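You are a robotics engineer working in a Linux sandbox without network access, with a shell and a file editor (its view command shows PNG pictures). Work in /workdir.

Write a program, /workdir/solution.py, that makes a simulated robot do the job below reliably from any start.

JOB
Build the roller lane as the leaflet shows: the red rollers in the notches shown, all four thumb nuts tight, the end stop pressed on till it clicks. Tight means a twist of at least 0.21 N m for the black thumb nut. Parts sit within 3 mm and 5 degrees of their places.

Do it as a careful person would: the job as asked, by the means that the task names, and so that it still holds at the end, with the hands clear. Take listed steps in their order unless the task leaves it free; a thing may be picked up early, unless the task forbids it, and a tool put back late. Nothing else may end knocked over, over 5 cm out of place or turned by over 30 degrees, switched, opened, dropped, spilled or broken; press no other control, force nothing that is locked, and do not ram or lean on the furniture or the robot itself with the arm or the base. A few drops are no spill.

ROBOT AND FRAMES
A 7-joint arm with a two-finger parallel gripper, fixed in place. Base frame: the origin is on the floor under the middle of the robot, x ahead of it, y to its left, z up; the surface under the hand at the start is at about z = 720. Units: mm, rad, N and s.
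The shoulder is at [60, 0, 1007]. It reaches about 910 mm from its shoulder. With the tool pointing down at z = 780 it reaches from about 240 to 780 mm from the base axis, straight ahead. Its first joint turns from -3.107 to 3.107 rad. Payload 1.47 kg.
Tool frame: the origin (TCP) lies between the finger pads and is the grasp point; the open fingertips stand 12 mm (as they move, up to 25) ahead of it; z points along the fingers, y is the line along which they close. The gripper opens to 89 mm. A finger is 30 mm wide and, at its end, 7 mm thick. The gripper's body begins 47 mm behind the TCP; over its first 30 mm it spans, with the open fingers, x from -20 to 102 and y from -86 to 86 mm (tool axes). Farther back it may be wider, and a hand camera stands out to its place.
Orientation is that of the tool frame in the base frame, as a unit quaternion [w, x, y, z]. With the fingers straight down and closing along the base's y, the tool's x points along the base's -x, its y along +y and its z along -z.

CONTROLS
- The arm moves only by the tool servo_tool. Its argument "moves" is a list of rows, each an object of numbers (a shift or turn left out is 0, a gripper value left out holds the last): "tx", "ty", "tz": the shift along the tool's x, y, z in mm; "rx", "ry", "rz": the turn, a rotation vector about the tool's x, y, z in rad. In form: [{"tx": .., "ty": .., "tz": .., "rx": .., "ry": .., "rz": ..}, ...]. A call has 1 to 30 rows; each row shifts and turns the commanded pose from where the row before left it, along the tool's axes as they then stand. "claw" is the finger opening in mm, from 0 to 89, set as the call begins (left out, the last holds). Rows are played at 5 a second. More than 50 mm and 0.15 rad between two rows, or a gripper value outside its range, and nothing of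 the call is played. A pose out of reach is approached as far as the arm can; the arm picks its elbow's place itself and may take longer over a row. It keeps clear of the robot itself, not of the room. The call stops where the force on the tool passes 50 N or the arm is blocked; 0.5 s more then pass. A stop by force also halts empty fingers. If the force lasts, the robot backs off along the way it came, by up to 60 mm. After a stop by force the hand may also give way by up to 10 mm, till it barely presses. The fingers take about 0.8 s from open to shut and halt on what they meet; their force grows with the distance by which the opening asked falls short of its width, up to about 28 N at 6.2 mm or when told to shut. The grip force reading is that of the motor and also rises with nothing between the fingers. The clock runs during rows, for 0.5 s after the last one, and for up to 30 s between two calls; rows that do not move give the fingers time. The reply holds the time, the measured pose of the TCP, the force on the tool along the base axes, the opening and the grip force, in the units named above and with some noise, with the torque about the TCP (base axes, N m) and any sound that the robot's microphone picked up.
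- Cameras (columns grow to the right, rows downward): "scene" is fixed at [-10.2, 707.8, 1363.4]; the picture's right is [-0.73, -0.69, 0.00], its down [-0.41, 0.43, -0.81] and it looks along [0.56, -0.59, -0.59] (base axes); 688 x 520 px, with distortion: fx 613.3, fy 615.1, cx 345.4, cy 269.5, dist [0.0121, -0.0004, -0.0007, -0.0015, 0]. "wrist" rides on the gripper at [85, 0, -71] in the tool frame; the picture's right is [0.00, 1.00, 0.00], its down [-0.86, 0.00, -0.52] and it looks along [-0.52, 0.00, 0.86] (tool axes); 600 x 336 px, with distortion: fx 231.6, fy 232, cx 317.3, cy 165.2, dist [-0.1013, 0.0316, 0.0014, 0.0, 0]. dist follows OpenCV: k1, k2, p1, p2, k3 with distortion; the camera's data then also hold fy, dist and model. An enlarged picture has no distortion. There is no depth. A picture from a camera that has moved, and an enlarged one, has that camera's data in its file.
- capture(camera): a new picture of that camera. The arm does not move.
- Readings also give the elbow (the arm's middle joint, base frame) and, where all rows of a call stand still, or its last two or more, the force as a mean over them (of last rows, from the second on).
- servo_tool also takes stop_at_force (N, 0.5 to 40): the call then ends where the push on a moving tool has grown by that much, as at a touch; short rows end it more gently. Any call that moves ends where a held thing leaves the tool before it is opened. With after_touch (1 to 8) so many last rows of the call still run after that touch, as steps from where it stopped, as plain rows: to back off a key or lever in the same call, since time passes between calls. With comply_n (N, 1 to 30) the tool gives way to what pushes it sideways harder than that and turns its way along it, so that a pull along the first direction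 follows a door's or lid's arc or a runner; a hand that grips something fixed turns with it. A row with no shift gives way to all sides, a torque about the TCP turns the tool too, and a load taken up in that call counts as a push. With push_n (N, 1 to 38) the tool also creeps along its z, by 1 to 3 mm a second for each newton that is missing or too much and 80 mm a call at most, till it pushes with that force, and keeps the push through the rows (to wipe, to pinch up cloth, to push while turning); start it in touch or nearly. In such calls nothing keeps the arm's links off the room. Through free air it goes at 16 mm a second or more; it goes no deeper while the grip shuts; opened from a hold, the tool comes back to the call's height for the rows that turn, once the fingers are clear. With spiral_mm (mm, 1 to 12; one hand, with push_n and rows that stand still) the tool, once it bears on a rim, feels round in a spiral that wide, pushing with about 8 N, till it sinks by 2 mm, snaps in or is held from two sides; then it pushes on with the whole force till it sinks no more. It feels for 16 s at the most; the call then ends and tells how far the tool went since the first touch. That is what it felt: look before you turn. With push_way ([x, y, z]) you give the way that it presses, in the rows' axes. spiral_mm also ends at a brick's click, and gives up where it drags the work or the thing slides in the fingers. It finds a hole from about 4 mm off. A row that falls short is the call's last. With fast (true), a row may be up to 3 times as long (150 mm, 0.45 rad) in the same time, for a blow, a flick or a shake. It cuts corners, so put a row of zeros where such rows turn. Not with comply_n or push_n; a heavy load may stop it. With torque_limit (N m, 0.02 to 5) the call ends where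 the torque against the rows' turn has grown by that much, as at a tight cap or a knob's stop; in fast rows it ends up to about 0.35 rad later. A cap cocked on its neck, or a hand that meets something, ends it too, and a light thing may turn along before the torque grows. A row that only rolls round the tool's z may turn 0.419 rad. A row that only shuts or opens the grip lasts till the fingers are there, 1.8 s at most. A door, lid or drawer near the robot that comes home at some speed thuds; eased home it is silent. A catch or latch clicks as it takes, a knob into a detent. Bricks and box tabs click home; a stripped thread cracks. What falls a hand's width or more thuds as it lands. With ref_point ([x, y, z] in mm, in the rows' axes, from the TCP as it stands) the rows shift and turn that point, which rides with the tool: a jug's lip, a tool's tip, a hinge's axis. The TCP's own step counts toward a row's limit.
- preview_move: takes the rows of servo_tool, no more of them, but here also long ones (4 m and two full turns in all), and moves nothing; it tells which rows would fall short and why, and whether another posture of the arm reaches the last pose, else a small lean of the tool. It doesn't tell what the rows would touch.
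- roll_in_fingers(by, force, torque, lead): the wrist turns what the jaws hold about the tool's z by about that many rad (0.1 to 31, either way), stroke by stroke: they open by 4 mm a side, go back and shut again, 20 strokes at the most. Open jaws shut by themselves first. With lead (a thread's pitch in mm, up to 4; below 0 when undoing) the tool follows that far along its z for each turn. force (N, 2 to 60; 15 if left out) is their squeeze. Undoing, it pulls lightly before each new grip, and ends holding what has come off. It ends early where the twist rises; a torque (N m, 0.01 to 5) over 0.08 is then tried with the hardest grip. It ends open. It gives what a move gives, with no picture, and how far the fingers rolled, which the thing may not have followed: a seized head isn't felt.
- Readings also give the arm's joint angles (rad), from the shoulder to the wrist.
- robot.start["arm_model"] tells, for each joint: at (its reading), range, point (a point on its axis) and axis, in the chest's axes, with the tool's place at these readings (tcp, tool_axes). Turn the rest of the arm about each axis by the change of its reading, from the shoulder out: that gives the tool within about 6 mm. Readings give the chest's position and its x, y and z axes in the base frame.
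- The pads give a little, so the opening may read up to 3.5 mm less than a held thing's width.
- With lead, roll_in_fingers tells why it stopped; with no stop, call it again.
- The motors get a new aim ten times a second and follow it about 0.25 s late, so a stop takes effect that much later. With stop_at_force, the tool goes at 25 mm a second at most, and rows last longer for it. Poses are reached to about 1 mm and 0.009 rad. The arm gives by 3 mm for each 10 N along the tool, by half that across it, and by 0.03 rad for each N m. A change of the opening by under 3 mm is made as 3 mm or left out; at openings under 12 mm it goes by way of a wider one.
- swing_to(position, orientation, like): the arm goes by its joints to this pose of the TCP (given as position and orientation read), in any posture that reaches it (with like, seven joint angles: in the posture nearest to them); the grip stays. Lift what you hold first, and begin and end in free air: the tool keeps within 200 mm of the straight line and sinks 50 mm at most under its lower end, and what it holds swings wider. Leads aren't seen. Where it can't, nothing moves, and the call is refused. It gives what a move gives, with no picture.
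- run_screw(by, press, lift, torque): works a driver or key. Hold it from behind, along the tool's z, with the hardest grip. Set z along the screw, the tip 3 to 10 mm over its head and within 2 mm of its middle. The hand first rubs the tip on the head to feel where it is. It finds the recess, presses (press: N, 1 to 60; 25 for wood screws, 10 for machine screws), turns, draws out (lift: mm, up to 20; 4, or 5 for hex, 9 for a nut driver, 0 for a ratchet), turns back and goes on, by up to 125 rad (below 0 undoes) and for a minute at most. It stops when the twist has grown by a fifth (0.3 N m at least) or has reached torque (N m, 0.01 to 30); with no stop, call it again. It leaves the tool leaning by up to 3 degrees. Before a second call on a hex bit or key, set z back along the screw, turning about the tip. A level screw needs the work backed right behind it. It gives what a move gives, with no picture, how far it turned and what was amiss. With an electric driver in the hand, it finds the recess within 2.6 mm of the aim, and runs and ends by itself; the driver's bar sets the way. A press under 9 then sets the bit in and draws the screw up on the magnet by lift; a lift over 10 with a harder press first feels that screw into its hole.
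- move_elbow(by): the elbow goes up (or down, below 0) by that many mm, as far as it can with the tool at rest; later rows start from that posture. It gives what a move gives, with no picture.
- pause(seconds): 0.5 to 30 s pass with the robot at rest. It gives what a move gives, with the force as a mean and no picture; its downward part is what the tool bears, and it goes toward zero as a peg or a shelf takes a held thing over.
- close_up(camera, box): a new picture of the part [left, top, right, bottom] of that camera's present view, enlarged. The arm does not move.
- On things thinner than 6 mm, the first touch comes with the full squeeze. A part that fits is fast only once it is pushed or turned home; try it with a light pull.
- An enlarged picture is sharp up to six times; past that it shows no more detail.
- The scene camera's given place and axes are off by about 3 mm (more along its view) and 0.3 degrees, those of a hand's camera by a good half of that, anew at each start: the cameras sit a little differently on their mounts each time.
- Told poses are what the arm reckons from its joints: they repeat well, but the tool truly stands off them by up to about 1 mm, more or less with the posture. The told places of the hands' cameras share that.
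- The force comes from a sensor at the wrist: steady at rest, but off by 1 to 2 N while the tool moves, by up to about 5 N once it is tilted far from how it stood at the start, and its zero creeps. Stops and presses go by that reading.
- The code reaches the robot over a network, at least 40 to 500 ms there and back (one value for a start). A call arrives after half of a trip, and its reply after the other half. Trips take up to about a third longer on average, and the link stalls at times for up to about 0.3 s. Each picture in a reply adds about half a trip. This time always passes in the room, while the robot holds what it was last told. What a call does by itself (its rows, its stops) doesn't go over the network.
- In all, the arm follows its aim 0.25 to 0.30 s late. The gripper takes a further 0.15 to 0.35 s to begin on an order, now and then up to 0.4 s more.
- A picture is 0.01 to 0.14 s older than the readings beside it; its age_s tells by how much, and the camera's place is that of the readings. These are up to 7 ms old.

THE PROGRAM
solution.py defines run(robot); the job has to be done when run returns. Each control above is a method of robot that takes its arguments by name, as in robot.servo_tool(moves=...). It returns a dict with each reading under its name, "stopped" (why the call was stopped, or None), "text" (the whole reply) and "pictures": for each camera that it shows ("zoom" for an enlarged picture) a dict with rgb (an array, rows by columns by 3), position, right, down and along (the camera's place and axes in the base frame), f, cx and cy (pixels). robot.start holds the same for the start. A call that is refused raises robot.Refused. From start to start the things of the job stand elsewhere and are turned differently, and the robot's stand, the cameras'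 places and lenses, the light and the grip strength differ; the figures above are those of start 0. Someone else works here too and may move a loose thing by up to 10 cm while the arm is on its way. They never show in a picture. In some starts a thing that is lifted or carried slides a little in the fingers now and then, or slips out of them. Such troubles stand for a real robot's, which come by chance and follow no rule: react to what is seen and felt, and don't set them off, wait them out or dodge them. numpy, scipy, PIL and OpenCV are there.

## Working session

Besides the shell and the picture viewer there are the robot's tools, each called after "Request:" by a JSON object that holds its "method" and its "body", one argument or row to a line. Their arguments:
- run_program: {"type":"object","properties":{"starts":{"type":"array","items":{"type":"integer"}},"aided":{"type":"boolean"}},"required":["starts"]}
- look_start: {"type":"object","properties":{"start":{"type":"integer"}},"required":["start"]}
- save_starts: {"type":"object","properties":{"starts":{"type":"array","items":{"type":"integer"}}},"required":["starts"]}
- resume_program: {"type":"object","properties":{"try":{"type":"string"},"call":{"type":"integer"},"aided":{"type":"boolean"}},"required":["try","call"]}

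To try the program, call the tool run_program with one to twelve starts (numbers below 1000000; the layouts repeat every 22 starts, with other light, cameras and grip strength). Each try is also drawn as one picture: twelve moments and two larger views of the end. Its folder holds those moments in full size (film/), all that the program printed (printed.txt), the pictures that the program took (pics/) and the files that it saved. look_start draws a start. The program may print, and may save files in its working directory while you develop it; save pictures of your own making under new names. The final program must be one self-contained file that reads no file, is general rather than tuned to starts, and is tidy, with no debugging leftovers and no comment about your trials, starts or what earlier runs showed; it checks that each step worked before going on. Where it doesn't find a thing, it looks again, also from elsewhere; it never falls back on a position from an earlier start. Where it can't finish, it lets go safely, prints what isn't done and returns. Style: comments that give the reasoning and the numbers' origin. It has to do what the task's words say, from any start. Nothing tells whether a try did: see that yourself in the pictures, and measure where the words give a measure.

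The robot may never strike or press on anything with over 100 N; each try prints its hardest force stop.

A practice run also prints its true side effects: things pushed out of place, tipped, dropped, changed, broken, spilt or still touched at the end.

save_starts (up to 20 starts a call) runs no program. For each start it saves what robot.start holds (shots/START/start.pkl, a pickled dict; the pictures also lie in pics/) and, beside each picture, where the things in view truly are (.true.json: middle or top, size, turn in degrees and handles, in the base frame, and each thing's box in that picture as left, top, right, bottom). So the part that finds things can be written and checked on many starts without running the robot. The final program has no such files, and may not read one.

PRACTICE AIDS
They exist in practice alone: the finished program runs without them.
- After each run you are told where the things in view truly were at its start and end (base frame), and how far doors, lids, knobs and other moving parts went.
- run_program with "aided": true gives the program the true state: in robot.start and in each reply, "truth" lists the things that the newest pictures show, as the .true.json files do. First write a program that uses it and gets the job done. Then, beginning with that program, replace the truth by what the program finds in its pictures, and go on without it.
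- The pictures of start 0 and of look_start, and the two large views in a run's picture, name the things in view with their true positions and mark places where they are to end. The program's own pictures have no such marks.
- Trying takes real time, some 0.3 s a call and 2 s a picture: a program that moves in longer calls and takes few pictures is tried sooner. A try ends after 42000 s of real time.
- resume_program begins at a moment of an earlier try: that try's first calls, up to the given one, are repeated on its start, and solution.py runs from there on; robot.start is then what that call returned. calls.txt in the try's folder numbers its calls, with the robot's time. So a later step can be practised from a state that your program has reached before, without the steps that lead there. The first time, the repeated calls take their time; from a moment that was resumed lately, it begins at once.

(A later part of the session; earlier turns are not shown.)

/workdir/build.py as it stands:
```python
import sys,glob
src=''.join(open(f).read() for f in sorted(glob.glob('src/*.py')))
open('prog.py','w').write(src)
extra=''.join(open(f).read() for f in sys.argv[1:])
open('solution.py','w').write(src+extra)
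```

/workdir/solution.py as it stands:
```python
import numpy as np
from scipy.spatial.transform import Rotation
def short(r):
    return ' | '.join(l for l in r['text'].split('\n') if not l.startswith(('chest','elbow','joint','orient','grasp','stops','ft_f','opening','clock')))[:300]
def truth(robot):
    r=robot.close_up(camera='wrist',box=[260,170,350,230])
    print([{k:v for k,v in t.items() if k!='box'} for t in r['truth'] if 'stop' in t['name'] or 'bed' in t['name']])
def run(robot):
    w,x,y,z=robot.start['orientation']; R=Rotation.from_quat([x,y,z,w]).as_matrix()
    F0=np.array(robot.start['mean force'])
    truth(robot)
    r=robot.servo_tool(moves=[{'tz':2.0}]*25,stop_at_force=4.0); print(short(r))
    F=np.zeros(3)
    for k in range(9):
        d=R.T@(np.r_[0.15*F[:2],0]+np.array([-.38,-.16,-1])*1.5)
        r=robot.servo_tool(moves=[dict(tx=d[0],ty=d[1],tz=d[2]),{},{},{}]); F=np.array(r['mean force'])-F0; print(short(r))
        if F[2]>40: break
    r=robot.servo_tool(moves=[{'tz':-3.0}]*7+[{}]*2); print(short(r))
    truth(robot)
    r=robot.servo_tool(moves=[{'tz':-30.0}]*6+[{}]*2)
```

```bash
cd /workdir && cat src/70_build.py
```

```text
# ---------------------------------------------------------------------------------------------
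# Building
# ---------------------------------------------------------------------------------------------
SURE = {'rail': 0.75, 'guide': 0.75, 'stop': 0.7, 'white': 0.42, 'red': 0.42, 'nut': 0.55}
# How far a part may be off in the fingers. The flat pads fix its place across them and two of
# its turns. A guide shows nothing by which to tell its place along itself.
IN_HAND = {'rail': (3, 0.7, 2, 0.01, 0.03, 0.002), 'guide': (0.01, 0.7, 2, 0.01, 0.03, 0.002),
           'white': (5, 0.7, 2, 1e-4, 0.08, 0.02), 'red': (5, 0.7, 2, 1e-4, 0.08, 0.02),
           'nut': (2, 2, 0.5, 0.04, 0.04, 1e-4), 'stop': (2, 2, 2, 0.05, 0.05, 0.05)}
# How far over its seat a part first meets the lane: at the studs' tops, the rails' or the tab's.
ENTRY = {'rail': STUD_TOP, 'guide': STUD_TOP - 28, 'white': 12.0, 'red': 12.0,
         'nut': STUD_TOP - 44 - THREAD, 'stop': 2 * TAB_HALF[2]}
ATTEMPTS = 4
TIGHT = 0.3         # N m: the task's 0.21 with a margin for the error of the wrist's reading


def offset(part, goal):
    """How far a part is from a goal: in mm, and in rad about the axes that tell."""
    miss = inverse(goal) @ part.pose
    axes = {'nut': [2], 'white': [0], 'red': [0]}.get(part.kind, [0, 2])
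    return (np.linalg.norm(miss[:3, 3]),
            max(np.arccos(min(1, miss[2, 2] if axis == 2 else abs(miss[0, 0]))) for axis in axes))


class Builder(Workplace):
    """Puts the parts into the lane. Seats are poses in the lane's frame."""

    def __init__(self, robot):
        super().__init__(robot)
        self.origin = None          # where the held part lay
        self.width = 0.0            # and the width by which it is held
        self.at_seat = False        # whether a part may have been left on the present seat
        self.steps = None           # what is still to do, as (kind, seat)

    def inspect(self, part):
        """Takes a close look at a loose part. Gives it with its exact pose, and the views."""
        views = self.close_views(part)
        seen = best_fit(views, ways_to_lie(part), ROUGH[part.kind], (7, 5, 3, 2, 1.5, 1))
        self.loose.remove(part)
        if min(support([view], seen) for view in views) < 0.8 * SURE[part.kind] or not has_colour(views, seen):
            self.refuted.append(part)
            raise Setback('it is not where it was seen')
        if part.kind == 'stop':
            seen = self.right_way_up(seen)
        if part.kind == 'nut' and abs(seen.pose[2, 2]) > np.cos(0.13):
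            # So small a tilt is the pictures' error: a nut rests flat, or tipped onto its rim.
            flat = turn_onto(seen.pose[:3, 2], UP * np.sign(seen.pose[2, 2])) @ seen.pose[:3, :3]
            seen = fit(views, seen.at(pose(seen.middle, flat)), (2, 2, 2, 1e-4, 1e-4, 1e-4), (1.5, 1, 1))
        self.loose.append(seen)
        return seen, views

    def right_way_up(self, stop):
        """Sets the end stop's z to point away from its socket, which shows as a dark hollow."""
        if stop.pose[:3, 2] @ (UP - 0.5 * unit(stop.middle * (1, 1, 0))) < 0:
            stop = stop.at(stop.pose @ turned(np.pi, 0, 0))     # z now points up, or at the robot
        end, axis = stop.pose @ pose((0, 0, HALF['stop'][2])), stop.pose[:3, 2]
        yaw = self.yaw_along(stop.pose[:3, 1])
        view = self.look(end[:3, 3], 200, yaw, slant=-axis * (1, 1, 0), points=stop.corners(5))
        hollow, rim = (np.median(view.colours(carry(end, [(x, y, 0) for x in (-3, 0, 3) for y in ys]))[:, 0])
                       for ys in ((-7, 0, 7), (-22, -18, 18, 22)))
        return stop.at(stop.pose @ turned(np.pi * (abs(np.log(hollow / rim)) > 0.2), 0, 0))

    def pick(self, part, views, goals):
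        """Picks a part up by a grip with which it can be set down at one of the goals."""
        arm = self.arm
        firm = (0.4, 0.4, 0.4) + (0.001 if abs(part.pose[2, 2]) > 0.999 and part.kind == 'nut' else 0.4,) * 3
        for _ in range(3):
            grip = plan_grip(arm, self.room(), part, goals)
            if not grip:
                raise Setback('the hand has no room to grip it')
            _, tool, opening, self.width = grip
            self.travel(backed(tool, APPROACH), opening)
            view = arm.view(part.corners(10))       # it may have been moved meanwhile
            seen = fit(views + [view], part, np.multiply(ROUGH[part.kind], firm), (2.5, 1.5, 1))
            if support([view], seen) < 0.7 * SURE[part.kind]:
                raise Setback('it is no longer where it was')
            tool = seen.pose @ inverse(part.pose) @ tool
            moved = np.abs(seen.corners() - part.corners()).max()
            self.loose[self.loose.index(part)] = part = seen
            if moved < 2.5:
                break
        arm.move(backed(tool, APPROACH - 5), rest=0)
        left = arm.feel(tool, 5.0, step=4.0)
        if left > 4:
            arm.move(backed(arm.aim, APPROACH - left))
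            raise Setback('the fingers met something')
        if arm.reply['stopped']:        # they touch the table: do not scrape along it
            arm.move(raised(arm.aim, 1.0))
        arm.grip(0)
        if abs(arm.opening - self.width + 1) > 3.5:     # the pads give by up to 3.5 mm
            self.let_go(opening)
            raise Setback('the fingers missed it')
        # Closing has squared the part up between the pads.
        hold = inverse(arm.tool) @ part.pose
        closing = (inverse(part.pose) @ tool)[:3, 1]
        hold = pose(hold[:3, 3] * (1, 0, 1), turn_onto(hold[:3, :3] @ closing, np.array([0, 1.0, 0])) @ hold[:3, :3])
        self.loose.remove(part)
        self.held, self.origin, arm.holding = part.at(hold), part.pose, True
        arm.move(raised(arm.aim, 8), raised(arm.aim, 45), step=12.0)

    def let_go(self, opening):
        self.held = None
        self.arm.grip(opening)
        self.arm.move(backed(self.arm.aim, APPROACH), step=20.0)

    def measure_hold(self):
        """Measures how the part sits in the fingers, where it may have slid. Gives the view."""
        held = self.held.at(self.arm.tool @ self.held.pose)
        view = self.arm.view(held.corners(8))
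        held, slack = held.at(view.tool @ self.held.pose), IN_HAND[held.kind]
        seen = fit([view], held, slack, (3, 2, 1.5, 1, 1))
        if seen.quality < 1.2 * SURE[held.kind]:
            slid = [held.at(view.tool @ pose((x, 0, z), turn(0, tilt, 0)) @ self.held.pose)
                    for x in (0, -5, 5)[:1 if held.kind == 'guide' else 3] for z in (0, 4) for tilt in (0, -0.12, 0.12)]
            other = best_fit([view], slid, np.multiply(slack, (1.5, 1, 1.5, 1, 2, 1)), (6, 4, 3, 2, 1.5, 1, 1))
            seen = other if other.quality > seen.quality + 0.05 else seen
        if seen.quality < 0.7 * SURE[held.kind]:
            raise Setback('it does not sit in the fingers as it should')
        self.held = seen.at(inverse(view.tool) @ seen.pose)
        return view

    def release_for(self, goals):
        release = plan_release(self.arm, self.room(), self.held, self.width, goals, self.arm.aim)
        if not release:
            raise Setback('the hand has no room to set it down')
        return release[1:]

    def set_down(self, goals):
        """Lays the held part on the table at one of the goals, and gives it as it lies."""
        tool, opening = self.release_for(goals)
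        self.travel(raised(tool, 40))
        self.arm.feel(raised(tool, -2), 4.0, step=3.0)
        part = self.held.at(self.arm.tool @ self.held.pose)
        self.let_go(opening)
        self.loose.append(part)
        return part

    def fetch(self, kind, seat):
        """Picks up a part of a kind: the one that is easiest to get at."""
        if not any(part.kind == kind for part in self.loose):
            raise Setback('none is to be seen')
        room, goals = self.room(), [self.lane.pose @ seat]

        def difficulty(part):
            others = room.without(part).points
            crowding = 30 - np.clip(part.gap_to(others[others[:, 2] > TABLE + 8]).min(), 0, 30)
            return crowding / 100 - part.quality + np.linalg.norm(part.middle - goals[0][:3, 3]) / 2000

        part, views = self.inspect(min((part for part in self.loose if part.kind == kind), key=difficulty))
        if not plan_grip(self.arm, room, part, goals):
            part, views = self.inspect(self.lay_out(part, views, goals))
        self.pick(part, views, goals)

    def lay_out(self, part, views, goals):
        """Moves a part that cannot go into the lane as it lies to the free part of the mat."""
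        room = self.room().without(part)
        spots = carry(self.mat.pose, [(x, 85, 0) for x in (0, 110, -110, 330, -330)])
        spot = next((spot for spot in spots if np.linalg.norm(room.points - spot, axis=1).min() > 65), spots[0])
        up = np.argmax(np.abs(part.pose[2, :3]))
        level = turn_onto(part.pose[:3, up] * np.sign(part.pose[2, up]), UP) @ part.pose[:3, :3]
        places = [pose(spot + UP * HALF[part.kind][up], turn(0, 0, yaw) @ level) for yaw in np.radians(range(0, 360, 30))]
        places = [place for place in places if plan_grip(self.arm, room, part.at(place), goals)]
        if not places:
            raise Setback('it lies so that it cannot be put in')
        self.pick(part, views, places)
        return self.set_down(places)

    def insert(self, seat):
        """Lowers the held part onto its seat and lets go of it."""
        arm, kind = self.arm, self.held.kind
        hover = ENTRY[kind] + 25
        for attempt in range(4):
            if attempt:
                self.measure_lane()
            self.travel(raised(self.release_for([self.lane.pose @ seat])[0], hover))
            self.measure_hold()
            self.check_lane(seat)
            if kind == 'nut':
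                self.aim_at_stud(seat)
            tool, opening = self.release_for([self.lane.pose @ seat])
            self.travel(raised(tool, hover))
            arm.settle(raised(tool, ENTRY[kind] + 4), *((0.35, 0.0015) if kind in BARS else (0.9,) if kind in ROLLERS else (0.4,)))
            self.at_seat = True
            if self.lower(tool):
                return self.let_go(opening)
            arm.move(raised(tool, hover), step=10.0)
        raise Setback('it does not go in')

    def check_lane(self, seat):
        """Makes sure from where the hand is that the lane still stands where it was measured."""
        view = self.arm.view()
        view.hide(carry(view.tool, self.held.corners(1.0)))
        seen = fit([view], self.lane, slides(2, 0.005), (4, 2.5, 1.5, 1))
        if seen.quality < 0.35 or np.linalg.norm((seen.pose - self.lane.pose) @ seat[:, 3]) > 1.2:
            self.measure_lane()

    def aim_at_stud(self, seat):
        """Corrects the lane's place by a stud's, seen from the posture in which the nut goes on."""
        stud = Part('stud', self.lane.pose @ pose((*seat[:2, 3], STUD_TOP)))
        seen = fit([self.arm.view(stud.middle + box_points((-9, -9, 0), (9, 9, 0)))], stud, slides(1, 1e-5), (1.5, 1, 0.7))
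        if seen.quality > 0.8:
            self.lane = self.lane.at(shifted(self.lane.pose, seen.middle - stud.middle))

    def lower(self, tool):
        """Feels the held part down to its seat. False if it is caught on the way."""
        arm, kind = self.arm, self.held.kind
        if kind in BARS:
            # A bar that rests on one stud hardly pushes back, but it pries at the wrist.
            _, before = arm.load()
            if arm.feel(raised(tool, ENTRY[kind] - 5), 4.0, step=1.5) > 2:
                return False
            if np.linalg.norm(arm.load()[1] - before) > 0.15:
                return False
        # A nut stays on its stud, and the end stop on its tab, once it is half way on.
        enough = {'nut': 5.0, 'stop': 11.0}.get(kind, 2.0)
        arm.feel(raised(tool, -2), 4.0, step=3.0 if kind in BARS else 1.5)
        if arm.tool[2, 3] - tool[2, 3] > enough:
            if kind in ('nut', 'stop'):
                arm.find_hole(6.0)
            else:
                arm.feel(raised(tool, -2), 7.0, step=1.5)
        return arm.tool[2, 3] - tool[2, 3] <= enough

    def seen_on_seat(self, kind, seat, views, play=0.0):
        """The part on a seat, within the task's 3 mm and 5 degrees and up to `play` higher; or None."""
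        goal = self.lane.pose @ seat
        slack = (1.5, 1.5, 1.5, 1e-4 if kind in ROLLERS else 0.02, 0.02, 1e-4 if kind == 'nut' else 0.02)
        seen = best_fit(views, [Part(kind, raised(goal, up)) for up in np.arange(0, play + 1, 3)], slack, (3, 2, 1.5, 1))
        distance, angle = offset(seen, raised(goal, np.clip(seen.middle[2] - goal[2, 3], 0, play)))
        if seen.quality > 0.7 * SURE[kind] and distance < 3 and angle < np.radians(5) and has_colour(views, seen):
            return seen
        return None

    def confirm(self, kind, seat):
        """Measures the lane anew, and notes the part as built if it sits on its seat."""
        if kind not in ROLLERS:     # those are too light a touch to move the plate
            self.lane.built.append(Part(kind, seat))
            try:
                views = self.measure_lane()
            finally:
                self.lane.built.pop()
        if kind not in BARS:
            views = self.close_views(Part(kind, self.lane.pose @ seat))
        seen = self.seen_on_seat(kind, seat, views)
        if not seen:
            raise Setback('it does not sit in its place')
        self.lane.built.append(seen.at(inverse(self.lane.pose) @ seen.pose))

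    def tighten(self, seat):
        """Screws down the nut that sits on the stud over a seat."""
        arm, stud = self.arm, carry(self.lane.pose, seat[:3, 3])
        # The fingertips level with the head's lower edge, so that they stay clear of the guide.
        height = THREAD + NUT_HEAD[0] + tip_reach(28)
        tool = pose(stud + UP * height, tool_axes(np.pi + heading(stud)))
        self.travel(raised(tool, 30), 42)
        arm.settle(raised(tool, 16), 0.4)
        if arm.feel(tool, 5.0) > 3:
            raise Setback('the fingers met something')
        for _ in range(6):      # a call rolls about 17 rad, and the thread takes 38
            reply = arm.roll(31.0, TIGHT)
            if 'torque' in str(reply['stopped']):
                break
        check = arm.roll(1.0, TIGHT)
        arm.move(raised(arm.aim, APPROACH), step=20.0)
        if 'torque' not in str(check['stopped']) or abs(check['fingers rolled']) > 0.5:
            raise Setback('it does not come tight')

    def press(self, seat):
        """Presses the end stop home with the shut fingers."""
        arm = self.arm
        top = carry(self.lane.pose @ seat, (0, 0, HALF['stop'][2]))
        tool = pose(top + UP * tip_reach(0), tool_axes(self.yaw_along(self.lane.pose[:3, 0])))
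        self.travel(raised(tool, 35), 0.1)
        arm.feel(raised(tool, -20), 40.0)
        arm.load()
        arm.move(raised(tool, 60), step=20.0)

    def install(self, kind, seat):
        loose_seat = raised(seat, THREAD) if kind == 'nut' else seat
        seated = self.at_seat and self.seen_on_seat(kind, seat, self.close_views(Part(kind, self.lane.pose @ seat)),
                                                    play=12.0 * (kind in ('nut', 'stop')))
        if seated:                  # it went in at an earlier attempt
            self.loose = [part for part in self.loose if seated.gap_to(part.middle) > 8]
        else:
            self.at_seat = False
            self.fetch(kind, loose_seat)
            self.insert(loose_seat)
        if kind == 'nut':
            self.tighten(seat)
        elif kind == 'stop':
            self.press(seat)
        self.confirm(kind, seat)
        self.at_seat = False

    def empty_hand(self):
        """Lays a held part back where it was, and raises the open hand."""
        arm = self.arm
        arm.follow(arm.path(arm.aim, raised(arm.aim, max(0.0, SAFE - self.lowest(arm.aim))), 12.0))
        if self.held and arm.holding:
            self.set_down([self.origin])
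        self.held = None
        self.straighten()

    def recover(self):
        """After a setback: empties the hand and looks at everything anew."""
        self.empty_hand()
        self.survey()

    def list_steps(self, reds):
        """The leaflet's steps in its order, as (kind, seat)."""
        rail, guide, nut = 2 * HALF['rail'][2], 2 * HALF['guide'][2], 2 * HALF['nut'][2]
        sides = (-STUD_Y, STUD_Y)
        notches = reds + [notch for notch in range(len(NOTCHES)) if notch not in reds]
        return ([('rail', pose((0, y, rail / 2))) for y in sides]
                + [('red' if notch in reds else 'white', pose((NOTCHES[notch], 0, AXLE_Z), turn(0, 0, np.pi / 2)))
                   for notch in notches]
                + [('guide', pose((0, y, rail + guide / 2))) for y in sides]
                + [('nut', pose((x, y, rail + guide + nut / 2))) for x, y in STUDS]
                + [('stop', pose((TAB_X, 0, HALF['stop'][2])))])

    def prepare(self):
        """Finds the plate and the parts, and reads the leaflet."""
        self.find_lane()
        views = self.overlook()
        reds = self.read_leaflet(views)
        self.calibrate()
        self.mat = fit(views, Part('mat', self.lane.pose @ pose((0, MAT_Y, -PLATE))),
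                       slides(8, 0.02), (8, 5, 3, 2))
        self.survey(views)
        self.steps = self.list_steps(reds)


def run(robot):
    builder = Builder(robot)
    failures = 0
    while builder.steps != [] and failures < ATTEMPTS:
        try:
            if builder.steps is None:
                builder.prepare()
            else:
                if failures:
                    builder.recover()
                builder.install(*builder.steps[0])
                builder.steps.pop(0)
            failures = 0
        except (Setback, robot.Refused) as setback:
            failures += 1
            print('%s: %s' % (NAMES[builder.steps[0][0]] if builder.steps else 'Getting ready', setback))
    builder.empty_hand()
    print('Not done: %s' % [NAMES[kind] for kind, _ in builder.steps] if builder.steps else 'Done')
```

```bash
cd /workdir && cat src/40_arm.py src/50_plan.py
```

```text
# ---------------------------------------------------------------------------------------------
# The arm
# ---------------------------------------------------------------------------------------------
DOWN = np.diag([-1.0, 1.0, -1.0])       # fingers down, the camera on the robot's side
OPEN = 89.0
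Posture = collections.namedtuple('Posture', 'stretch twist bend roll')


def tool_axes(yaw, lean=(0, 0, 0)):
    """The tool pointing down, turned about the vertical and then leant by a rotation vector."""
    return turn(lean) @ turn(0, 0, yaw) @ DOWN


def yaw_and_lean(where):
    lean = turn_onto(-UP, where[:3, 2])
    return heading((lean.T @ where[:3, :3] @ DOWN)[:, 0]), turn_vector(lean)


class Arm:
    """Moves the tool to poses in the base frame, and takes the wrist camera's pictures."""

    def __init__(self, robot):
        self.robot = robot
        start, model = robot.start, robot.start['arm_model']
        self.note(start)
        chest, points = np.array(start['chest position']), np.array(model['point'])
        tool = pose(chest + model['tcp'],
                    Rotation.from_matrix(np.array(model['tool_axes']).T).as_matrix())
        self.aim = tool                 # the commanded pose, from which rows count
        self.camera = Camera(start['pictures']['wrist'])
        self.mount = inverse(tool) @ told_pose(start['pictures']['wrist'])
        self.shoulder = chest + points[1]
        # The wrist's centre lies behind the TCP and off the tool's axis.
        wrist = carry(inverse(tool), chest + points[5])
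        self.wrist_back, self.wrist_aside = -wrist[2], np.hypot(*wrist[:2])
        self.upper, self.fore = (np.linalg.norm(points[i + 2] - points[i]) for i in (1, 3))
        # The elbow is cranked: the forearm's own axis points lower than the line to the wrist.
        self.crank = np.arccos(abs(unit(points[5] - points[3]) @ model['axis'][4]))
        self.holding = False

    def note(self, reply):
        w, x, y, z = reply['orientation']
        self.reply = reply
        self.tool = pose(reply['position'], Rotation.from_quat([x, y, z, w]).as_matrix())
        self.opening = reply['opening']
        return reply

    def posture(self, where):
        """With the elbow up: the stretch left in mm, and the wrist's three joint angles."""
        fingers = where[:3, 2]
        forearm = on_axis = where[:3, 3] - self.wrist_back * fingers - self.shoulder
        for _ in range(3):
            outward = unit(forearm - (forearm @ fingers) * fingers)
            wrist = on_axis - self.wrist_aside * outward
            span = np.linalg.norm(wrist)
            along = (span ** 2 + self.upper ** 2 - self.fore ** 2) / (2 * span)
            rise = np.sqrt(max(0.0, self.upper ** 2 - along ** 2))
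            elbow_axis = unit(np.cross(UP, wrist))
            upper_arm = (along * wrist + rise * np.cross(wrist, elbow_axis)) / span
            forearm = unit(turn(self.crank * elbow_axis) @ (wrist - upper_arm))
        twist = angle_between(unit(np.cross(forearm, fingers)), elbow_axis)
        return Posture(self.upper + self.fore - span, twist, angle_between(forearm, fingers),
                       -heading(outward @ where[:3, :3]))

    def reaches(self, where, spare=1.0, roll=True):
        """Whether a pose is within the arm's stretch, and clear of the wrist's limits.

        A wrist that passes through straight, or twists far, comes out in another posture."""
        posture = self.posture(where)
        # The task's inner limit, 240 mm from the base axis, is 180 mm from the shoulder.
        near = np.hypot(*(backed(where, self.wrist_back)[:2, 3] - self.shoulder[:2]))
        return (posture.stretch > 12 * spare and near > 160 + 20 * spare
                and posture.twist < 2.0 - 0.2 * spare and posture.bend > 0.12 + 0.08 * spare
                and (abs(posture.roll) < 3.0 - 0.3 * spare or not roll))

    def is_contorted(self):
        """Whether the joints have drifted out of the elbow-up posture that `posture` assumes."""
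        joints = self.reply['joint angles']
        return abs(joints[2]) > 1.9 or abs(joints[4]) > 2.4 or joints[5] < 0

    def path(self, start, goal, step=45.0):
        """Poses on the straight way, turning the way round that keeps the last joint in range."""
        (yaw, lean), (goal_yaw, goal_lean) = yaw_and_lean(start), yaw_and_lean(goal)
        shift, spin = goal[:3, 3] - start[:3, 3], wrap(goal_yaw - yaw)
        roll = self.reply['joint angles'][6] if start is self.aim else self.posture(start).roll
        ways = []
        for spin in (spin, spin - np.copysign(2 * np.pi, spin)):
            turning = abs(spin) + np.linalg.norm(goal_lean - lean)
            count = int(np.ceil(max(1, np.linalg.norm(shift) / step, turning / 0.13)))
            ways.append([pose(start[:3, 3] + shift * t, tool_axes(yaw + spin * t, lean + (goal_lean - lean) * t))
                         for t in np.arange(1, count + 1) / count])
            if abs(np.unwrap([roll] + [self.posture(where).roll for where in ways[-1]])[-1]) < np.pi or turning < 0.1:
                return ways[-1]
        return ways[0]

    def route(self, goals, step):
        poses = [self.aim]
        for goal in goals:
            if goal is goals[-1] or not np.allclose(goal, poses[-1], atol=1e-4):
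                poses += self.path(poses[-1], goal, step)
        return poses[1:]

    def follow(self, poses, rest=2, **options):
        """Plays poses as rows, then `rest` still ones. False if the call was stopped."""
        poses = list(poses) + [poses[-1]] * rest
        while poses:
            batch, poses = [self.aim] + poses[:30], poses[30:]
            steps = [inverse(a) @ b for a, b in zip(batch, batch[1:])]
            rows = [dict(zip(('tx', 'ty', 'tz', 'rx', 'ry', 'rz'),
                             map(float, np.r_[s[:3, 3], turn_vector(s[:3, :3])]))) for s in steps]
            stopped = self.note(self.robot.servo_tool(moves=rows, **options))['stopped']
            self.aim = batch[-1]
            if stopped:
                # The commanded pose stays on the way, as far along as the tool got.
                gaps = [inverse(p) @ self.tool for p in batch]
                nearest = np.argmin([np.linalg.norm(np.r_[g[:3, 3], 200 * turn_vector(g[:3, :3])])
                                     for g in gaps])
                close = np.linalg.norm(turn_vector(gaps[nearest][:3, :3])) < 0.015
                self.aim = pose(self.tool[:3, 3], (batch[nearest] if close else self.tool)[:3, :3])
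            if self.holding and self.opening < 8:       # every part is 16 mm thick or more
                self.holding = False
                raise Setback('it slipped out of the fingers')
            if stopped:
                return False
        return True

    def move(self, *goals, step=45.0, **options):
        """Goes through free air by straight lines."""
        arrived = self.follow(self.route(goals, step), **options)
        miss = inverse(self.aim) @ self.tool
        if not arrived or np.linalg.norm(miss[:3, 3]) > 6:
            self.aim = self.tool
            if arrived:
                raise OutOfReach('the arm fell short')
            raise Setback('the arm was stopped (%s)' % self.reply['stopped'])
        # Rows count from a commanded pose that is never told, so its estimate drifts. Pull it
        # toward the readings, but gently: they scatter by 0.5 mm and 0.005 rad about it.
        self.aim = self.aim @ pose(0.5 * miss[:3, 3], turn(0.15 * turn_vector(miss[:3, :3])))

    def feel(self, goal, force, step=2.0, **options):
        """Goes slowly until a touch. Gives the distance that was left."""
        self.follow(self.path(self.aim, goal, step), rest=0, stop_at_force=force, **options)
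        return float(np.linalg.norm(goal[:3, 3] - self.tool[:3, 3]))

    def find_hole(self, force):
        """Feels round in a small spiral, pushing straight down, until the held part sinks."""
        self.follow([self.aim], push_n=force, spiral_mm=2.0, push_way=(-self.aim[2, :3]).tolist())
        self.aim = pose(self.tool[:3, 3], self.aim[:3, :3])

    def settle(self, goal, within=0.35, yaw_within=0.02):
        """Reaches a pose more closely than one move does.

        The controller ignores errors under about 0.7 mm and 0.005 rad, and what is left stays
        during straight moves. So step off and come back until the rest is small."""
        self.move(goal)
        for attempt in range(14):
            tool = self.view().tool if yaw_within < 0.005 else self.tool
            shift = tool[:2, 3] - goal[:2, 3]
            yaw = turn_vector(tool[:3, :3] @ goal[:3, :3].T)[2]
            lenient = 1 + attempt / 10
            if abs(yaw) > yaw_within * lenient:
                twist = np.sign(yaw) * (0.012 + 0.004 * (attempt % 4))
                self.aim = pose(self.aim[:3, 3], turn(0, 0, 0.25 * yaw) @ self.aim[:3, :3])
                self.move(pose(goal[:3, 3], turn(0, 0, twist) @ goal[:3, :3]), goal)
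            elif np.linalg.norm(shift) > within * lenient:
                self.move(raised(goal, 2.5), goal)
            else:
                return

    def grip(self, opening):
        self.holding = False
        self.follow([self.aim], rest=0, claw=float(opening))
        self.follow([self.aim], rest=0)

    def roll(self, by, torque):
        """Screws a nut on. The thread's pitch is 1 mm."""
        reply = self.note(self.robot.roll_in_fingers(by=by, lead=1.0, torque=torque))
        self.aim = self.tool
        return reply

    def load(self):
        """The force and the torque on the tool, at rest."""
        reply = self.note(self.robot.pause(seconds=0.5))
        return np.array(reply.get('mean force', reply['ft_force'])), np.array(reply['moment'])

    def swing(self, goal):
        """Goes by the joints into the plain elbow-up posture."""
        x, y, z, w = map(float, Rotation.from_matrix(goal[:3, :3]).as_quat())
        like = [float(heading(goal[:3, 3] - self.shoulder)), 0.0, 0.0, 1.9, 0.0, 1.2, float(self.posture(goal).roll)]
        self.note(self.robot.swing_to(position=goal[:3, 3].tolist(), orientation=[w, x, y, z], like=like))
        self.aim = self.tool

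    def view(self, points=None):
        """A wrist picture, enlarged so that it just holds the points if any are given."""
        if points is None:
            picture = self.robot.capture(camera='wrist')['pictures']['wrist']
        else:
            whole = View(self.camera.lens, self.camera)
            whole.told = self.tool @ self.mount
            pixels = np.clip(whole.project(points)[0], 0, whole.size)
            low, high = pixels.min(axis=0), pixels.max(axis=0)
            # The enlargement is sharp up to six times; past 1.3 it gains nothing on the whole.
            size = max(1 / 6, *((high - low) / whole.size)) * whole.size
            if size[0] > whole.size[0] / 1.3:
                return self.view()
            low = np.clip((low + high - size) / 2, 0, whole.size - size)
            box = [float(v) for v in (*low, *(low + size))]
            picture = self.robot.close_up(camera='wrist', box=box)['pictures']['zoom']
        # The camera's axes are told more finely than the tool's quaternion.
        return View(picture, self.camera, told_pose(picture) @ inverse(self.mount), self.opening)


# ---------------------------------------------------------------------------------------------
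# Planning: where the hand fits
# ---------------------------------------------------------------------------------------------
FAR = 15.0          # clearances are not told apart beyond this
APPROACH = 60.0     # the straight way in to a part along the fingers, and out again


class Room:
    """The known things on the table, as points that the hand keeps clear of."""

    def __init__(self, lane, mat, leaflet, loose):
        self.lane, self.mat = lane, mat
        points = [lane.surface()] + [part.surface() for part in loose]
        if leaflet is not None:     # 6 mm in front of the sheet, for the error of its pose
            points.append(carry(leaflet, box_points(*np.array(LEAFLET), 10.0) + 6 * UP))
        self.points = np.vstack(points)

    def without(self, part):
        rest = copy.copy(self)
        rest.points = self.points[part.gap_to(self.points) > 0.01]
        return rest

    def floor(self, points):
        """The height of the plate, mat or table under points."""
        on_plate, on_mat = ((np.abs(carry(inverse(thing.pose), points)[..., :2]) < np.add(half, 1.5)).all(axis=-1)
                            for thing, half in ((self.lane, PLATE_HALF), (self.mat, MAT_HALF)))
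        return self.lane.middle[2] - PLATE * ~on_plate - MAT * ~(on_plate | on_mat)

    def clearance(self, tool, opening, held=None):
        """The hand's least distance from things, and that of a part it holds."""
        boxes, corners = hand_boxes(round(opening))
        corners = carry(tool, corners.reshape(-1, 3))
        if held:
            held = held.at(tool @ held.pose)
            corners = np.vstack([corners, held.corners()])
        low, high = corners.min(axis=0) - FAR, corners.max(axis=0) + FAR
        near = self.points[self.points[:, 2] > low[2]]
        near = near[((near > low) & (near < high)).all(axis=1)]
        local = carry(inverse(tool), near)
        local[:, 1] = np.abs(local[:, 1])
        gaps = np.maximum(boxes[:, None, 0] - local, local - boxes[:, None, 1]).max(axis=2)
        return min(gaps.min(initial=FAR), held.gap_to(near).min(initial=FAR) if held else FAR)

    def headroom(self, tool, opening):
        """The height of the hand's lowest corner over what lies under it."""
        corners = carry(tool, hand_boxes(round(opening))[1].reshape(-1, 3))
        return (corners[:, 2] - self.floor(corners)).min()

    def way_in(self, tool, opening, least):
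        """The least clearance on the way in to a pose; it stops looking once under `least`."""
        gap = FAR
        for distance in np.linspace(0, APPROACH, 6):
            gap = min(gap, self.clearance(backed(tool, distance), opening))
            if gap < least:
                break
        return gap


def grips(part):
    """Ways to grip a part, as (cost, the tool's pose in the part's frame, the width gripped).

    The fingers close along an axis of the part and may lean about that axis. Their tips go a
    depth past a point of the part, which may lie aside from the pads' middle."""
    kind, half, ways = part.kind, HALF[part.kind], []
    if kind in BARS:        # at the middle, which on a rail lies between two notches
        ways = [(0.02 * (20 - depth), turn(0, 0, flip), 0, (0, 0, half[2]), 0, depth, 16)
                for flip in (0, np.pi) for depth in (18, 13, 10, 8, 6.5)]
    elif kind in ROLLERS:   # the tips just past the axis, since the lane has no room for more
        level = turn(np.arctan2(-part.pose[2, 1], part.pose[2, 2]), 0, 0)
        ways = [(abs(along) / 100 + abs(roll), level @ turn(roll, 0, 0) @ turn(0, 0, flip), lean,
                 (along, 0, 0), 0, 4.5, 24)
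                for flip in (0, np.pi) for roll in (0, -0.15, 0.15, -0.3, 0.3)
                for lean in np.arange(-0.45, 0.5, 0.075) for along in (0, -15, 15, -30, 30)]
    elif kind == 'nut':     # counted from the way round in which the fingers close level
        level = np.arctan2(-part.pose[2, 1], -part.pose[2, 0]) + np.pi
        ways = [(0.06 * (7.5 - depth) + abs(aside) / 40, turn(0, 0, level + spin), lean,
                 (0, 0, np.mean(NUT_HEAD)), aside, depth, 28)
                for spin in np.radians(np.arange(0, 360, 15)) for lean in np.radians(np.arange(-70, 71, 7))
                for aside in (0, -7, 7) for depth in (7.5, 5, 3)]
    elif kind == 'stop':    # across its width or its thickness, near its top
        ways = [(0.03 * (10 - depth) + (20 - height) / 50, turn(0, 0, quarter * np.pi / 2), lean,
                 (0, 0, height), 0, depth, 2 * half[1 - quarter % 2])
                for quarter in range(4) for lean in np.radians(np.arange(-180, 180, 7.5))
                for height in (20, 10, 0) for depth in (10, 5, 0)]
    for cost, facing, lean, point, aside, depth, width in ways:
        axes = facing @ turn(0, lean, 0) @ DOWN
        yield cost, pose(point + axes @ (aside, 0, depth - tip_reach(width)), axes), width


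def alike(goal, held):
    """The poses in which a held part sits as it does at `goal`, by its symmetry."""
    if held.kind == 'nut':
        return [goal @ turned(0, 0, spin) for spin in np.radians(np.arange(0, 360, 15))]
    roll = 0.0
    if held.kind in ROLLERS:        # rolled so that the fingers close level and point down
        roll = np.arctan2(held.pose[2, 1], held.pose[2, 2]) + np.pi
    return [goal @ turned(0, 0, flip) @ turned(roll, 0, 0) for flip in (0, np.pi)]


def plan_release(arm, room, held, width, goals, start):
    """The best (cost, tool pose, opening) to let go of a held part at one of the goals, or None."""
    tools = [where @ inverse(held.pose) for goal in goals for where in alike(goal, held)]
    tools = [tool for tool in tools if tool[2, 2] < -0.42]      # leaning by up to 65 degrees
    best = None
    costs = [angle_between(tool[:3, 2], -UP) + 0.04 * abs(arm.posture(tool).roll)
             + 0.04 * angle_between(tool[:3, 0], start[:3, 0]) for tool in tools]
    for cost, tool in sorted(zip(costs, tools), key=lambda way: way[0]):
        if best and cost > best[0]:
            break
        if not (arm.reaches(tool) and arm.reaches(raised(tool, 70)) and room.headroom(tool, width) > 1):
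            continue
        # A hand that has set its part into the lane is placed to half a millimetre.
        lowering = min(room.clearance(raised(tool, height), width) for height in (0, 10, 25, 45))
        for opening in (width + 10, width + 4) if lowering > 0.3 else ():
            gap = min(lowering, room.way_in(tool, opening, -0.5))
            total = cost + 0.1 * max(0, 3 - gap) + 0.05 * (opening < width + 10)
            if gap > -0.5 and (not best or total < best[0]):
                best = (total, tool, opening)
    return best


def plan_grip(arm, room, part, goals):
    """The best (cost, tool pose, opening, width) to pick a part for one of the goals, or None."""
    ways = [(cost + angle_between(part.pose[:3, :3] @ grip[:3, 2], -UP), grip, width)
            for cost, grip, width in grips(part) if part.pose[2, :3] @ grip[:3, 2] < -0.55]
    best, emptied = None, room.without(part)
    for cost, grip, width in sorted(ways, key=lambda way: way[0]):
        if best and cost > best[0]:
            break
        tool = part.pose @ grip
        # The part's own axis has to point up at the goal, whichever way round it goes in.
        release_lean = 0 if part.kind in ROLLERS else min(angle_between(goal[2, :3], -grip[:3, 2]) for goal in goals)
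        cost += 0.04 * abs(arm.posture(tool).roll)
        if release_lean > 1.14 or best and cost + release_lean > best[0]:
            continue
        if not (arm.reaches(tool) and arm.reaches(raised(tool, 80), 0.5) and room.headroom(tool, width) > 1.2):
            continue
        # Open wide where there is room: that forgives an error in the part's pose.
        gap, opening = max((room.way_in(tool, width + extra, 0.8) - 0.01 * extra, width + extra)
                           for extra in (16, 10, 6))
        cost += 0.15 * max(0, 4.9 - gap)
        if gap < 0.8 or best and cost + release_lean > best[0]:
            continue
        release = plan_release(arm, emptied, part.at(inverse(grip)), width, goals, tool)
        if release and (not best or cost + release[0] < best[0]):
            best = (cost + release[0], tool, opening, width)
    return best
```

```bash
cd /workdir && cat src/60_job.py dev_log.py resume.py
```

```text
# ---------------------------------------------------------------------------------------------
# Getting about, and knowing where things are
# ---------------------------------------------------------------------------------------------
SAFE = TABLE + MAT + PLATE + 76     # the hand travels above this: 10 mm over the tallest part
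HOME = pose((480, 0, 1050), tool_axes(np.pi, (0, -0.35, 0)))    # sees the whole table ahead


class Workplace:
    """Knows where the lane and the loose parts are, and moves the hand among them."""

    def __init__(self, robot):
        self.arm = Arm(robot)
        self.lane = self.mat = self.leaflet = None
        self.loose, self.refuted = [], []
        self.held = None            # the part in the fingers, with its pose in the tool's frame

    def room(self):
        return Room(self.lane, self.mat, self.leaflet, self.loose)

    def lowest(self, tool):
        corners = hand_boxes(round(self.arm.opening))[1].reshape(-1, 3)
        if self.held:
            corners = np.vstack([corners, self.held.corners()])
        return carry(tool, corners)[:, 2].min()

    def travel(self, goal, opening=None):
        """Takes the lowest route over the parts that is within reach and clear of everything."""
        arm = self.arm
        if arm.is_contorted():
            self.straighten()
        options = {'claw': float(opening)} if opening else {}
        try:
            arm.move(*self.route_to(goal, opening), step=30.0 if self.held else 45.0, **options)
        except OutOfReach:
            self.straighten()
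            arm.move(*self.route_to(goal, opening), step=30.0 if self.held else 45.0, **options)

    def route_to(self, goal, opening):
        arm, room, start = self.arm, self.room(), self.arm.aim

        def gap(tool):
            return min(room.clearance(tool, claw, self.held) for claw in {arm.opening, opening or arm.opening})

        def over(tool, rise):
            return raised(tool, max(0.0, SAFE + rise - self.lowest(tool)))

        near = np.linalg.norm(goal[:2, 3] - start[:2, 3]) < 25 and angle_between(goal[:3, 0], start[:3, 0]) < 0.3
        routes = [[goal]] * int(near) + [[over(start, rise), over(goal, rise), goal] for rise in (0, 25, 70)]
        # Else by way of the open space over the mat, where the hand can turn freely.
        middle = np.r_[np.clip(self.mat.middle[0], 420, 520), (start[1, 3] + goal[1, 3]) / 2, SAFE + 110]
        routes.append([over(start, 0), pose(middle, start[:3, :3]), pose(middle, goal[:3, :3]), over(goal, 0), goal])
        least = min(8.0, gap(start), gap(goal)) - 0.5
        for route in routes:
            if all(arm.reaches(tool, 0.0, roll=False) and gap(tool) > least for tool in arm.route(route, 20.0)):
                return route
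        raise OutOfReach('there is no clear way for the hand')

    def straighten(self):
        """Draws the hand up and in as it is turned, then swings the arm into its plain posture."""
        arm = self.arm
        arm.follow(arm.path(arm.aim, raised(arm.aim, max(0.0, SAFE + 20 - self.lowest(arm.aim))), 20.0))
        arm.follow(arm.path(arm.aim, pose(HOME[:3, 3], arm.aim[:3, :3])))
        arm.swing(HOME)

    def look(self, target, distance, yaw, off=0.15, lean=0.0, slant=(0, 0, 0), points=None):
        """Takes a picture of a target that appears `off` behind the fingers' direction.

        `lean` tips the hand away from the robot and `slant` moves the camera against that
        direction. Where that pose is not to be had, the nearest one that is will do."""
        arm, room = self.arm, self.room()
        outward = unit(np.cross(target - arm.shoulder, UP))
        for farther, more, flip in itertools.product((1, 1.3, 1.6), (0, 0.15, -0.15, 0.3, -0.3, 0.45), (0, np.pi)):
            axes = tool_axes(yaw + flip, outward * (lean + more))
            sight = unit(axes @ (-np.sin(off), 0, np.cos(off)) + slant)
            tool = pose(target - farther * distance * sight - axes @ arm.mount[:3, 3], axes)
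            if arm.reaches(tool) and self.lowest(tool) > SAFE and room.clearance(tool, arm.opening, self.held) > 12:
                self.travel(tool)
                view = arm.view(points)
                if self.held:
                    view.hide(carry(view.tool, self.held.corners(1.0)))
                return view
        raise Setback('no place from which to look')

    def yaw_along(self, direction):
        """Of the two yaws that lay the tool's x along a direction, the one nearer its present."""
        yaw = yaw_and_lean(self.arm.aim)[0]
        return yaw + wrap(2 * (heading(direction) - yaw)) / 2

    def find_lane(self):
        """Finds the bare plate from high up, looking to the sides too if need be."""
        for side in (0, 250, -250):
            self.arm.swing(shifted(HOME, (0, side, 0)))
            view = self.arm.view()
            arrow = find_plate(view)
            if arrow:
                self.lane = Lane(arrow.pose)
                self.mat = Part('mat', arrow.pose @ pose((0, MAT_Y, -PLATE)))
                return
        raise Setback('the base plate is not to be seen')

    def overlook(self):
        """Pictures from straight above of the mat and its surroundings, 340 mm up."""
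        self.arm.grip(OPEN)
        spots = [(-330, -130), (0, -130), (330, -130), (330, 90), (0, 90), (-330, 90)]
        spots = carry(self.mat.pose, np.c_[spots, np.zeros(6)])
        if abs(spots[0, 1] - self.arm.aim[1, 3]) > abs(spots[2, 1] - self.arm.aim[1, 3]):
            spots = spots[[2, 1, 0, 5, 4, 3]]
        return [self.look(spot, 340, np.pi, off=0.35, lean=0.35) for spot in spots]

    def survey(self, views=None):
        """Finds the parts that are still loose: on the mat, or up to 180 mm beyond it."""
        views = views or self.overlook()
        corners = carry(self.mat.pose, np.c_[rectangle(0, 0, MAT_HALF[0] + 180, MAT_HALF[1] + 110), np.zeros(4)])
        left = {kind: count - sum(part.kind == kind for part in self.lane.built) for kind, count in KIT.items()}
        found = find_parts(views, np.c_[corners.min(axis=0), corners.max(axis=0)][:2],
                           [kind for kind in left if left[kind] > 0], self.lane)
        # What a close look has refuted before comes last, unless it is much clearer now.
        found.sort(key=lambda part: 0.25 * is_known([part], self.refuted) - part.quality)
        self.loose = [part for kind in left for part in [p for p in found if p.kind == kind][:left[kind]]]

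    def read_leaflet(self, views):
        """The red rollers' notches. The leaflet is looked for in the views, then all round."""
        # The hand is turned sideways, so that the picture's long side reaches out to the leaflet.
        further = (self.look(carry(self.mat.pose, (x, y, 60)), 380, np.pi / 2, off=0.35, slant=(0.5, 0, 0))
                   for y in (-230, 0) for x in (200, -200, 500, -500))
        for view in itertools.chain(views, further):
            reading = read_panel(view)
            if reading:
                self.leaflet = reading[1]
                frame = carry(self.leaflet, np.c_[rectangle(0, 0, *np.add(PANEL_HALF, 25)), np.zeros(4)])
                close = read_panel(self.look(self.leaflet[:3, 3], 280, self.yaw_along(self.leaflet[:3, 0]), off=0.3,
                                             slant=-0.7 * self.leaflet[:3, 2] * (1, 1, 0), points=frame))
                if close and close[0] == reading[0]:
                    self.leaflet = close[1]
                    return close[0]
        raise Setback('the leaflet could not be read')

    def stud_views(self):
        """Close-ups from above of the four corners. A held bar would hide what is right below."""
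        yaw = self.yaw_along(self.lane.pose[:3, 0])
        spots = carry(self.lane.pose, np.c_[STUDS, np.full(4, 30)])
        first = np.argmin(np.linalg.norm(spots - self.arm.aim[:3, 3], axis=1))
        slant = 0.3 * self.lane.pose[:3, 1] * bool(self.held and self.held.kind != 'nut')
        return [self.look(spot, 160, yaw, off=0.12, slant=slant * np.sign(slant @ (spot - self.lane.middle)),
                          points=spot + box_points((-32, -32, -30), (32, 32, 30)))
                for spot in np.roll(spots, -first, axis=0)]

    def calibrate(self):
        """Measures the plate, and with it how the camera sits on the hand: both follow from
        seeing the same arrow and studs with the hand turned and leant in several ways."""
        arm, middle = self.arm, self.lane.middle
        frame = carry(self.lane.pose, box_points((-110, -50, 0), (110, 50, 0)))
        views = [self.look(middle, 230, yaw * np.pi, off=0.2, lean=lean, points=frame)
                 for yaw, lean in ((1.5, 0), (1, 0.4), (1, 0), (1, -0.3), (0.5, 0))]
        level = (5, 5, 3, 0.001, 0.001, 0.02)
        arrow = fit(views, Part('arrow', self.lane.pose), level, (6, 4, 3, 2, 1, 1), arm.camera)
        self.lane = Lane(arrow.pose)
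        self.lane = fit(views + self.stud_views(), self.lane, level, (2, 1.5, 1, 1), arm.camera)
        if self.lane.quality < 0.6:
            raise Setback('the base plate could not be measured')

    def measure_lane(self):
        """Measures where the plate has slid to. Gives the close-ups that were taken."""
        for _ in range(3):
            views = self.stud_views()
            starts = [self.lane.at(self.lane.pose), fit(views, self.lane, slides(15, 0.06), (16, 11, 7, 4))]
            for start in starts:        # the parts have play; only the plate itself is exact
                start.bare = True
            self.lane = best_fit(views, starts, slides(2, 0.01), (3, 2, 1, 1))
            self.lane.bare = False
            if self.lane.quality > 0.6:
                return views
        raise Setback('the lane is not where it was')

    def close_views(self, part):
        """Two close-ups of a part from either side; of a bar, one at each end."""
        lengthwise = part.kind in BARS + ROLLERS
        yaw = self.yaw_along(part.pose[:3, 0]) if lengthwise else np.pi + heading(part.middle)
        across, views = tool_axes(yaw)[:, 1], []
        for side in (1, -1):
            if part.kind in BARS:
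                end = part.pose @ pose((side * (STUD_X - 25), 0, 0))
                frame = carry(end, box_points((-50, -25, -14), (50, 25, 14)))
                views.append(self.look(end[:3, 3], 190, yaw, slant=0.3 * side * across, points=frame))
            else:
                views.append(self.look(part.middle, 210, yaw, off=0.35 if lengthwise else 0.2,
                                       slant=0.45 * side * across, points=part.corners(16)))
        return views


# ---- development only ----
import pickle, time, traceback, sys
np.set_printoptions(precision=2, suppress=True, linewidth=220)
LOG, TRACE, T0 = [], [], time.time()
CUR = {'arm': None, 'depth': 0, 'job': None}
def say(*a):
    arm = CUR['arm']
    TRACE.append('%6.1f %5.0f %s%s' % (arm.reply['clock'] if arm else 0, time.time() - T0, ' ' * CUR['depth'], ' '.join(str(x) for x in a)))
def pp(w):
    return '%s %s' % (w[:3, 3], 1000 * turn_vector(w[:3, :3]).round(4))
_vi = View.__init__
def _view_init(self, picture, camera, tool=None, opening=None):
    _vi(self, picture, camera, tool, opening)
    self.picture, self.opening_, self.index = picture, opening, None
View.__init__ = _view_init
_av = Arm.view
def _arm_view(self, points=None):
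    v = _av(self, points)
    if v.index is None:
        v.index = len(LOG)
        pic = dict(v.picture); pic['rgb'] = cv2.imencode('.jpg', pic['rgb'], [cv2.IMWRITE_JPEG_QUALITY, 95, cv2.IMWRITE_JPEG_SAMPLING_FACTOR, cv2.IMWRITE_JPEG_SAMPLING_FACTOR_444])[1]
        f = sys._getframe(1); tags = []
        while f and len(tags) < 3:
            if f.f_code.co_name not in ('view', '_arm_view', '<listcomp>', '<lambda>', '<genexpr>', 'wrapped', 'look'): tags.append(f.f_code.co_name)
            f = f.f_back
        job = CUR['job']
        LOG.append(dict(pic=pic, tool=v.tool, opening=v.opening_, error=self.camera.error.copy(), gains=self.camera.gains, tag='<'.join(tags), clock=self.reply['clock'], fits=[],
                        held=job and job.held and (job.held.kind, job.held.pose)))
    return v
Arm.view = _arm_view
def pack(p):
    return (p.kind, p.pose.copy(), p.quality, [(b.kind, b.pose) for b in getattr(p, 'built', [])])
def _wrap_fit(name):
    inner = globals()[name]
    def wrapped(views, start, *a, **k):
        r = inner(views, start, *a, **k)
        caller = sys._getframe(1).f_code.co_name
        if caller not in ('<genexpr>', 'find_parts', 'read_panel', 'find_plate'):
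            s = start if name == 'fit' else start[0]
            d = inverse(s.pose) @ r.pose
            say('fit', caller, r.kind, 'views', [v.index for v in views], 'q %.2f' % r.quality, np.array([support([v], r) for v in views]), 'moved', d[:3, 3], (1000 * turn_vector(d[:3, :3])).round(1))
            for v in views:
                if v.index is not None: LOG[v.index]['fits'].append(pack(r) + (caller, s.pose))
        return r
    globals()[name] = wrapped
_wrap_fit('fit'); _wrap_fit('best_fit')
def _wrap(cls, name, after=None):
    inner = getattr(cls, name)
    def wrapped(self, *a, **k):
        CUR['job'] = self
        if name in ('install', 'recover'): STATES[CALLS[0]] = freeze(self)
        say(name, *[x if isinstance(x, str) else '%s %s tilt %.2f q %.2f' % (x.kind, carry(inverse(self.lane.pose), x.middle), np.arccos(np.clip(x.pose[2, 2], -1, 1)), x.quality) if isinstance(x, Part) else x[:3, 3] if isinstance(x, np.ndarray) and x.shape == (4, 4) else '' for x in a], 'call', CALLS[0])
        CUR['depth'] += 1
        try:
            r = inner(self, *a, **k)
            if after: after(self, r)
            return r
        except Setback as e:
            if not hasattr(e, 'said'): e.said = True; say('!! SETBACK', e)
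            raise
        finally: CUR['depth'] -= 1
    setattr(cls, name, wrapped)
def _loose(self, r):
    say('loose', '; '.join('%s %s %.2f' % (p.kind, carry(inverse(self.lane.pose), p.middle).round(), p.quality) for p in self.loose))
def _held(self, r):
    say('held', self.held.pose[:3, 3], 'x', self.held.pose[:3, 0].round(3), 'z', self.held.pose[:3, 2].round(3), 'open', self.arm.opening, 'lean', yaw_and_lean(self.arm.tool)[1], 'joints', np.array(self.arm.reply['joint angles']), 'model roll %.2f' % self.arm.posture(self.arm.tool).roll)
for n, f in (('survey', _loose), ('calibrate', lambda s, r: say('lane', pp(s.lane.pose), 'cam', pp(s.arm.camera.error))), ('measure_lane', None), ('read_leaflet', lambda s, r: say(r))):
    _wrap(Workplace, n, f)
_wrap(Workplace, 'straighten')
for n, f in (('install', None), ('inspect', None), ('pick', _held), ('measure_hold', _held), ('lower', lambda s, r: say('->', r)), ('tighten', None), ('press', None), ('recover', None), ('set_down', None), ('lay_out', None), ('right_way_up', lambda s, r: say(r.pose[:3, 2])), ('confirm', None), ('aim_at_stud', None)):
    if hasattr(Builder, n): _wrap(Builder, n, f)
CALLS, JOINTS, STATES = [0], [], {}
def freeze(o):
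    if isinstance(o, (Spy,)): return None
    if type(o).__name__ in ('Builder', 'Arm', 'Camera', 'Part', 'Lane'):
        d = dict(o.__dict__)
        if 'lens' in d: d['lens'] = dict(d['lens'], rgb=d['lens']['rgb'].shape)
        if 'reply' in d: d['reply'] = {k: v for k, v in d['reply'].items() if k in ('clock', 'joint angles', 'stopped')}
        return {'__cls': type(o).__name__, 'd': {k: freeze(v) for k, v in d.items()}}
    if isinstance(o, (list, tuple)): return type(o)(freeze(v) for v in o)
    if isinstance(o, dict): return {k: freeze(v) for k, v in o.items()}
    if isinstance(o, np.ndarray): return {'__arr': o.tolist()}
    if isinstance(o, np.generic): return o.item()
    return o
def thaw(o):
    if isinstance(o, dict) and '__cls' in o:
        x = object.__new__(globals()[o['__cls']]); x.__dict__.update({k: thaw(v) for k, v in o['d'].items()})
        if hasattr(x, 'lens'): x.lens['rgb'] = np.zeros(x.lens['rgb'], np.uint8); x.gains = x.gains.astype(np.float32)
        return x
    if isinstance(o, dict) and '__arr' in o: return np.array(o['__arr'])
    if isinstance(o, (list, tuple)): return type(o)(thaw(v) for v in o)
    if isinstance(o, dict): return {k: thaw(v) for k, v in o.items()}
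    return o
class Spy:
    def __init__(self, robot): self._r = robot; self.start = robot.start; self.Refused = robot.Refused
    def __getattr__(self, name):
        def call(**k):
            CALLS[0] += 1
            r = getattr(self._r, name)(**k)
            if 'joint angles' in r and name not in ('capture', 'close_up'):
                JOINTS.append('%d %.1f %s %s %s j %s elbow %s' % (CALLS[0], r['clock'], name, r['position'], r['orientation'], r['joint angles'], r['elbow']))
            for l in r['text'].split('\n'):
                if 'short' in l or 'reach' in l: say('. SHORT', CALLS[0], l[:200], r.get('joint angles'))
            if name in ('roll_in_fingers', 'pause') or r.get('stopped') or 'stop_at_force' in k or 'push_n' in k or r.get('sound') or 'sound' in r['text'] or 'hear' in r['text']:
                extra = {x: r[x] for x in r if x not in KNOWN}
                say('.', name, {x: k[x] for x in k if x != 'moves'}, 'pos', r.get('position'), 'F', r.get('ft_force'), 'M', r.get('moment'), 'op', r.get('opening'), 'stopped:', r.get('stopped'), extra or '')
            return r
        return call
KNOWN = {'clock', 'position', 'orientation', 'ft_force', 'moment', 'opening', 'grasp_force', 'joint angles', 'elbow', 'chest position', 'chest axes', 'stopped', 'text', 'pictures', 'truth'}
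_ai = Arm.__init__
def _arm_init(self, robot):
    _ai(self, robot); CUR['arm'] = self
Arm.__init__ = _arm_init
_as = Arm.settle
def _settle(self, goal, *a, **k):
    c = CALLS[0]; _as(self, goal, *a, **k)
    say('settle calls', CALLS[0] - c, 'miss', self.tool[:3, 3] - goal[:3, 3], (1000 * turn_vector(self.tool[:3, :3] @ goal[:3, :3].T)).round(1))
Arm.settle = _settle
def save_log():
    pickle.dump(LOG, open('views.pkl', 'wb'))
    pickle.dump(STATES, open('states.pkl', 'wb'))
    open('joints.txt', 'w').write('\n'.join(JOINTS) + '\n')
    open('trace.txt', 'w').write('\n'.join(TRACE) + '\n')
_run = run
def run(robot):
    try:
        _run(Spy(robot))
    except Exception:
        say(traceback.format_exc()); print(traceback.format_exc()[-900:])
    finally:
        say('end'); print('calls', CALLS[0], 'real', int(time.time() - T0))
        save_log()
"""python3 resume.py dir call [extra dev file] : builds solution.py that goes on from a saved state"""
import sys,pickle,subprocess
d,call=sys.argv[1],int(sys.argv[2])
S=pickle.load(open(d+'/states.pkl','rb'))[call]
open('dev_resume.py','w').write('''
STATE = %r
CALLS[0] = %d
def _init(self, robot):
    self.__dict__.update(thaw(STATE).__dict__)
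    self.arm.robot = robot; CUR['arm'] = self.arm
    self.arm.note(robot.pause(seconds=0.5))
    for k, v in DEFAULTS.items(): self.__dict__.setdefault(k, v)
Builder.__init__ = _init
DEFAULTS = {}
''' % (S,call))
subprocess.run(['python3','build.py','dev_log.py','dev_resume.py']+sys.argv[3:])
```

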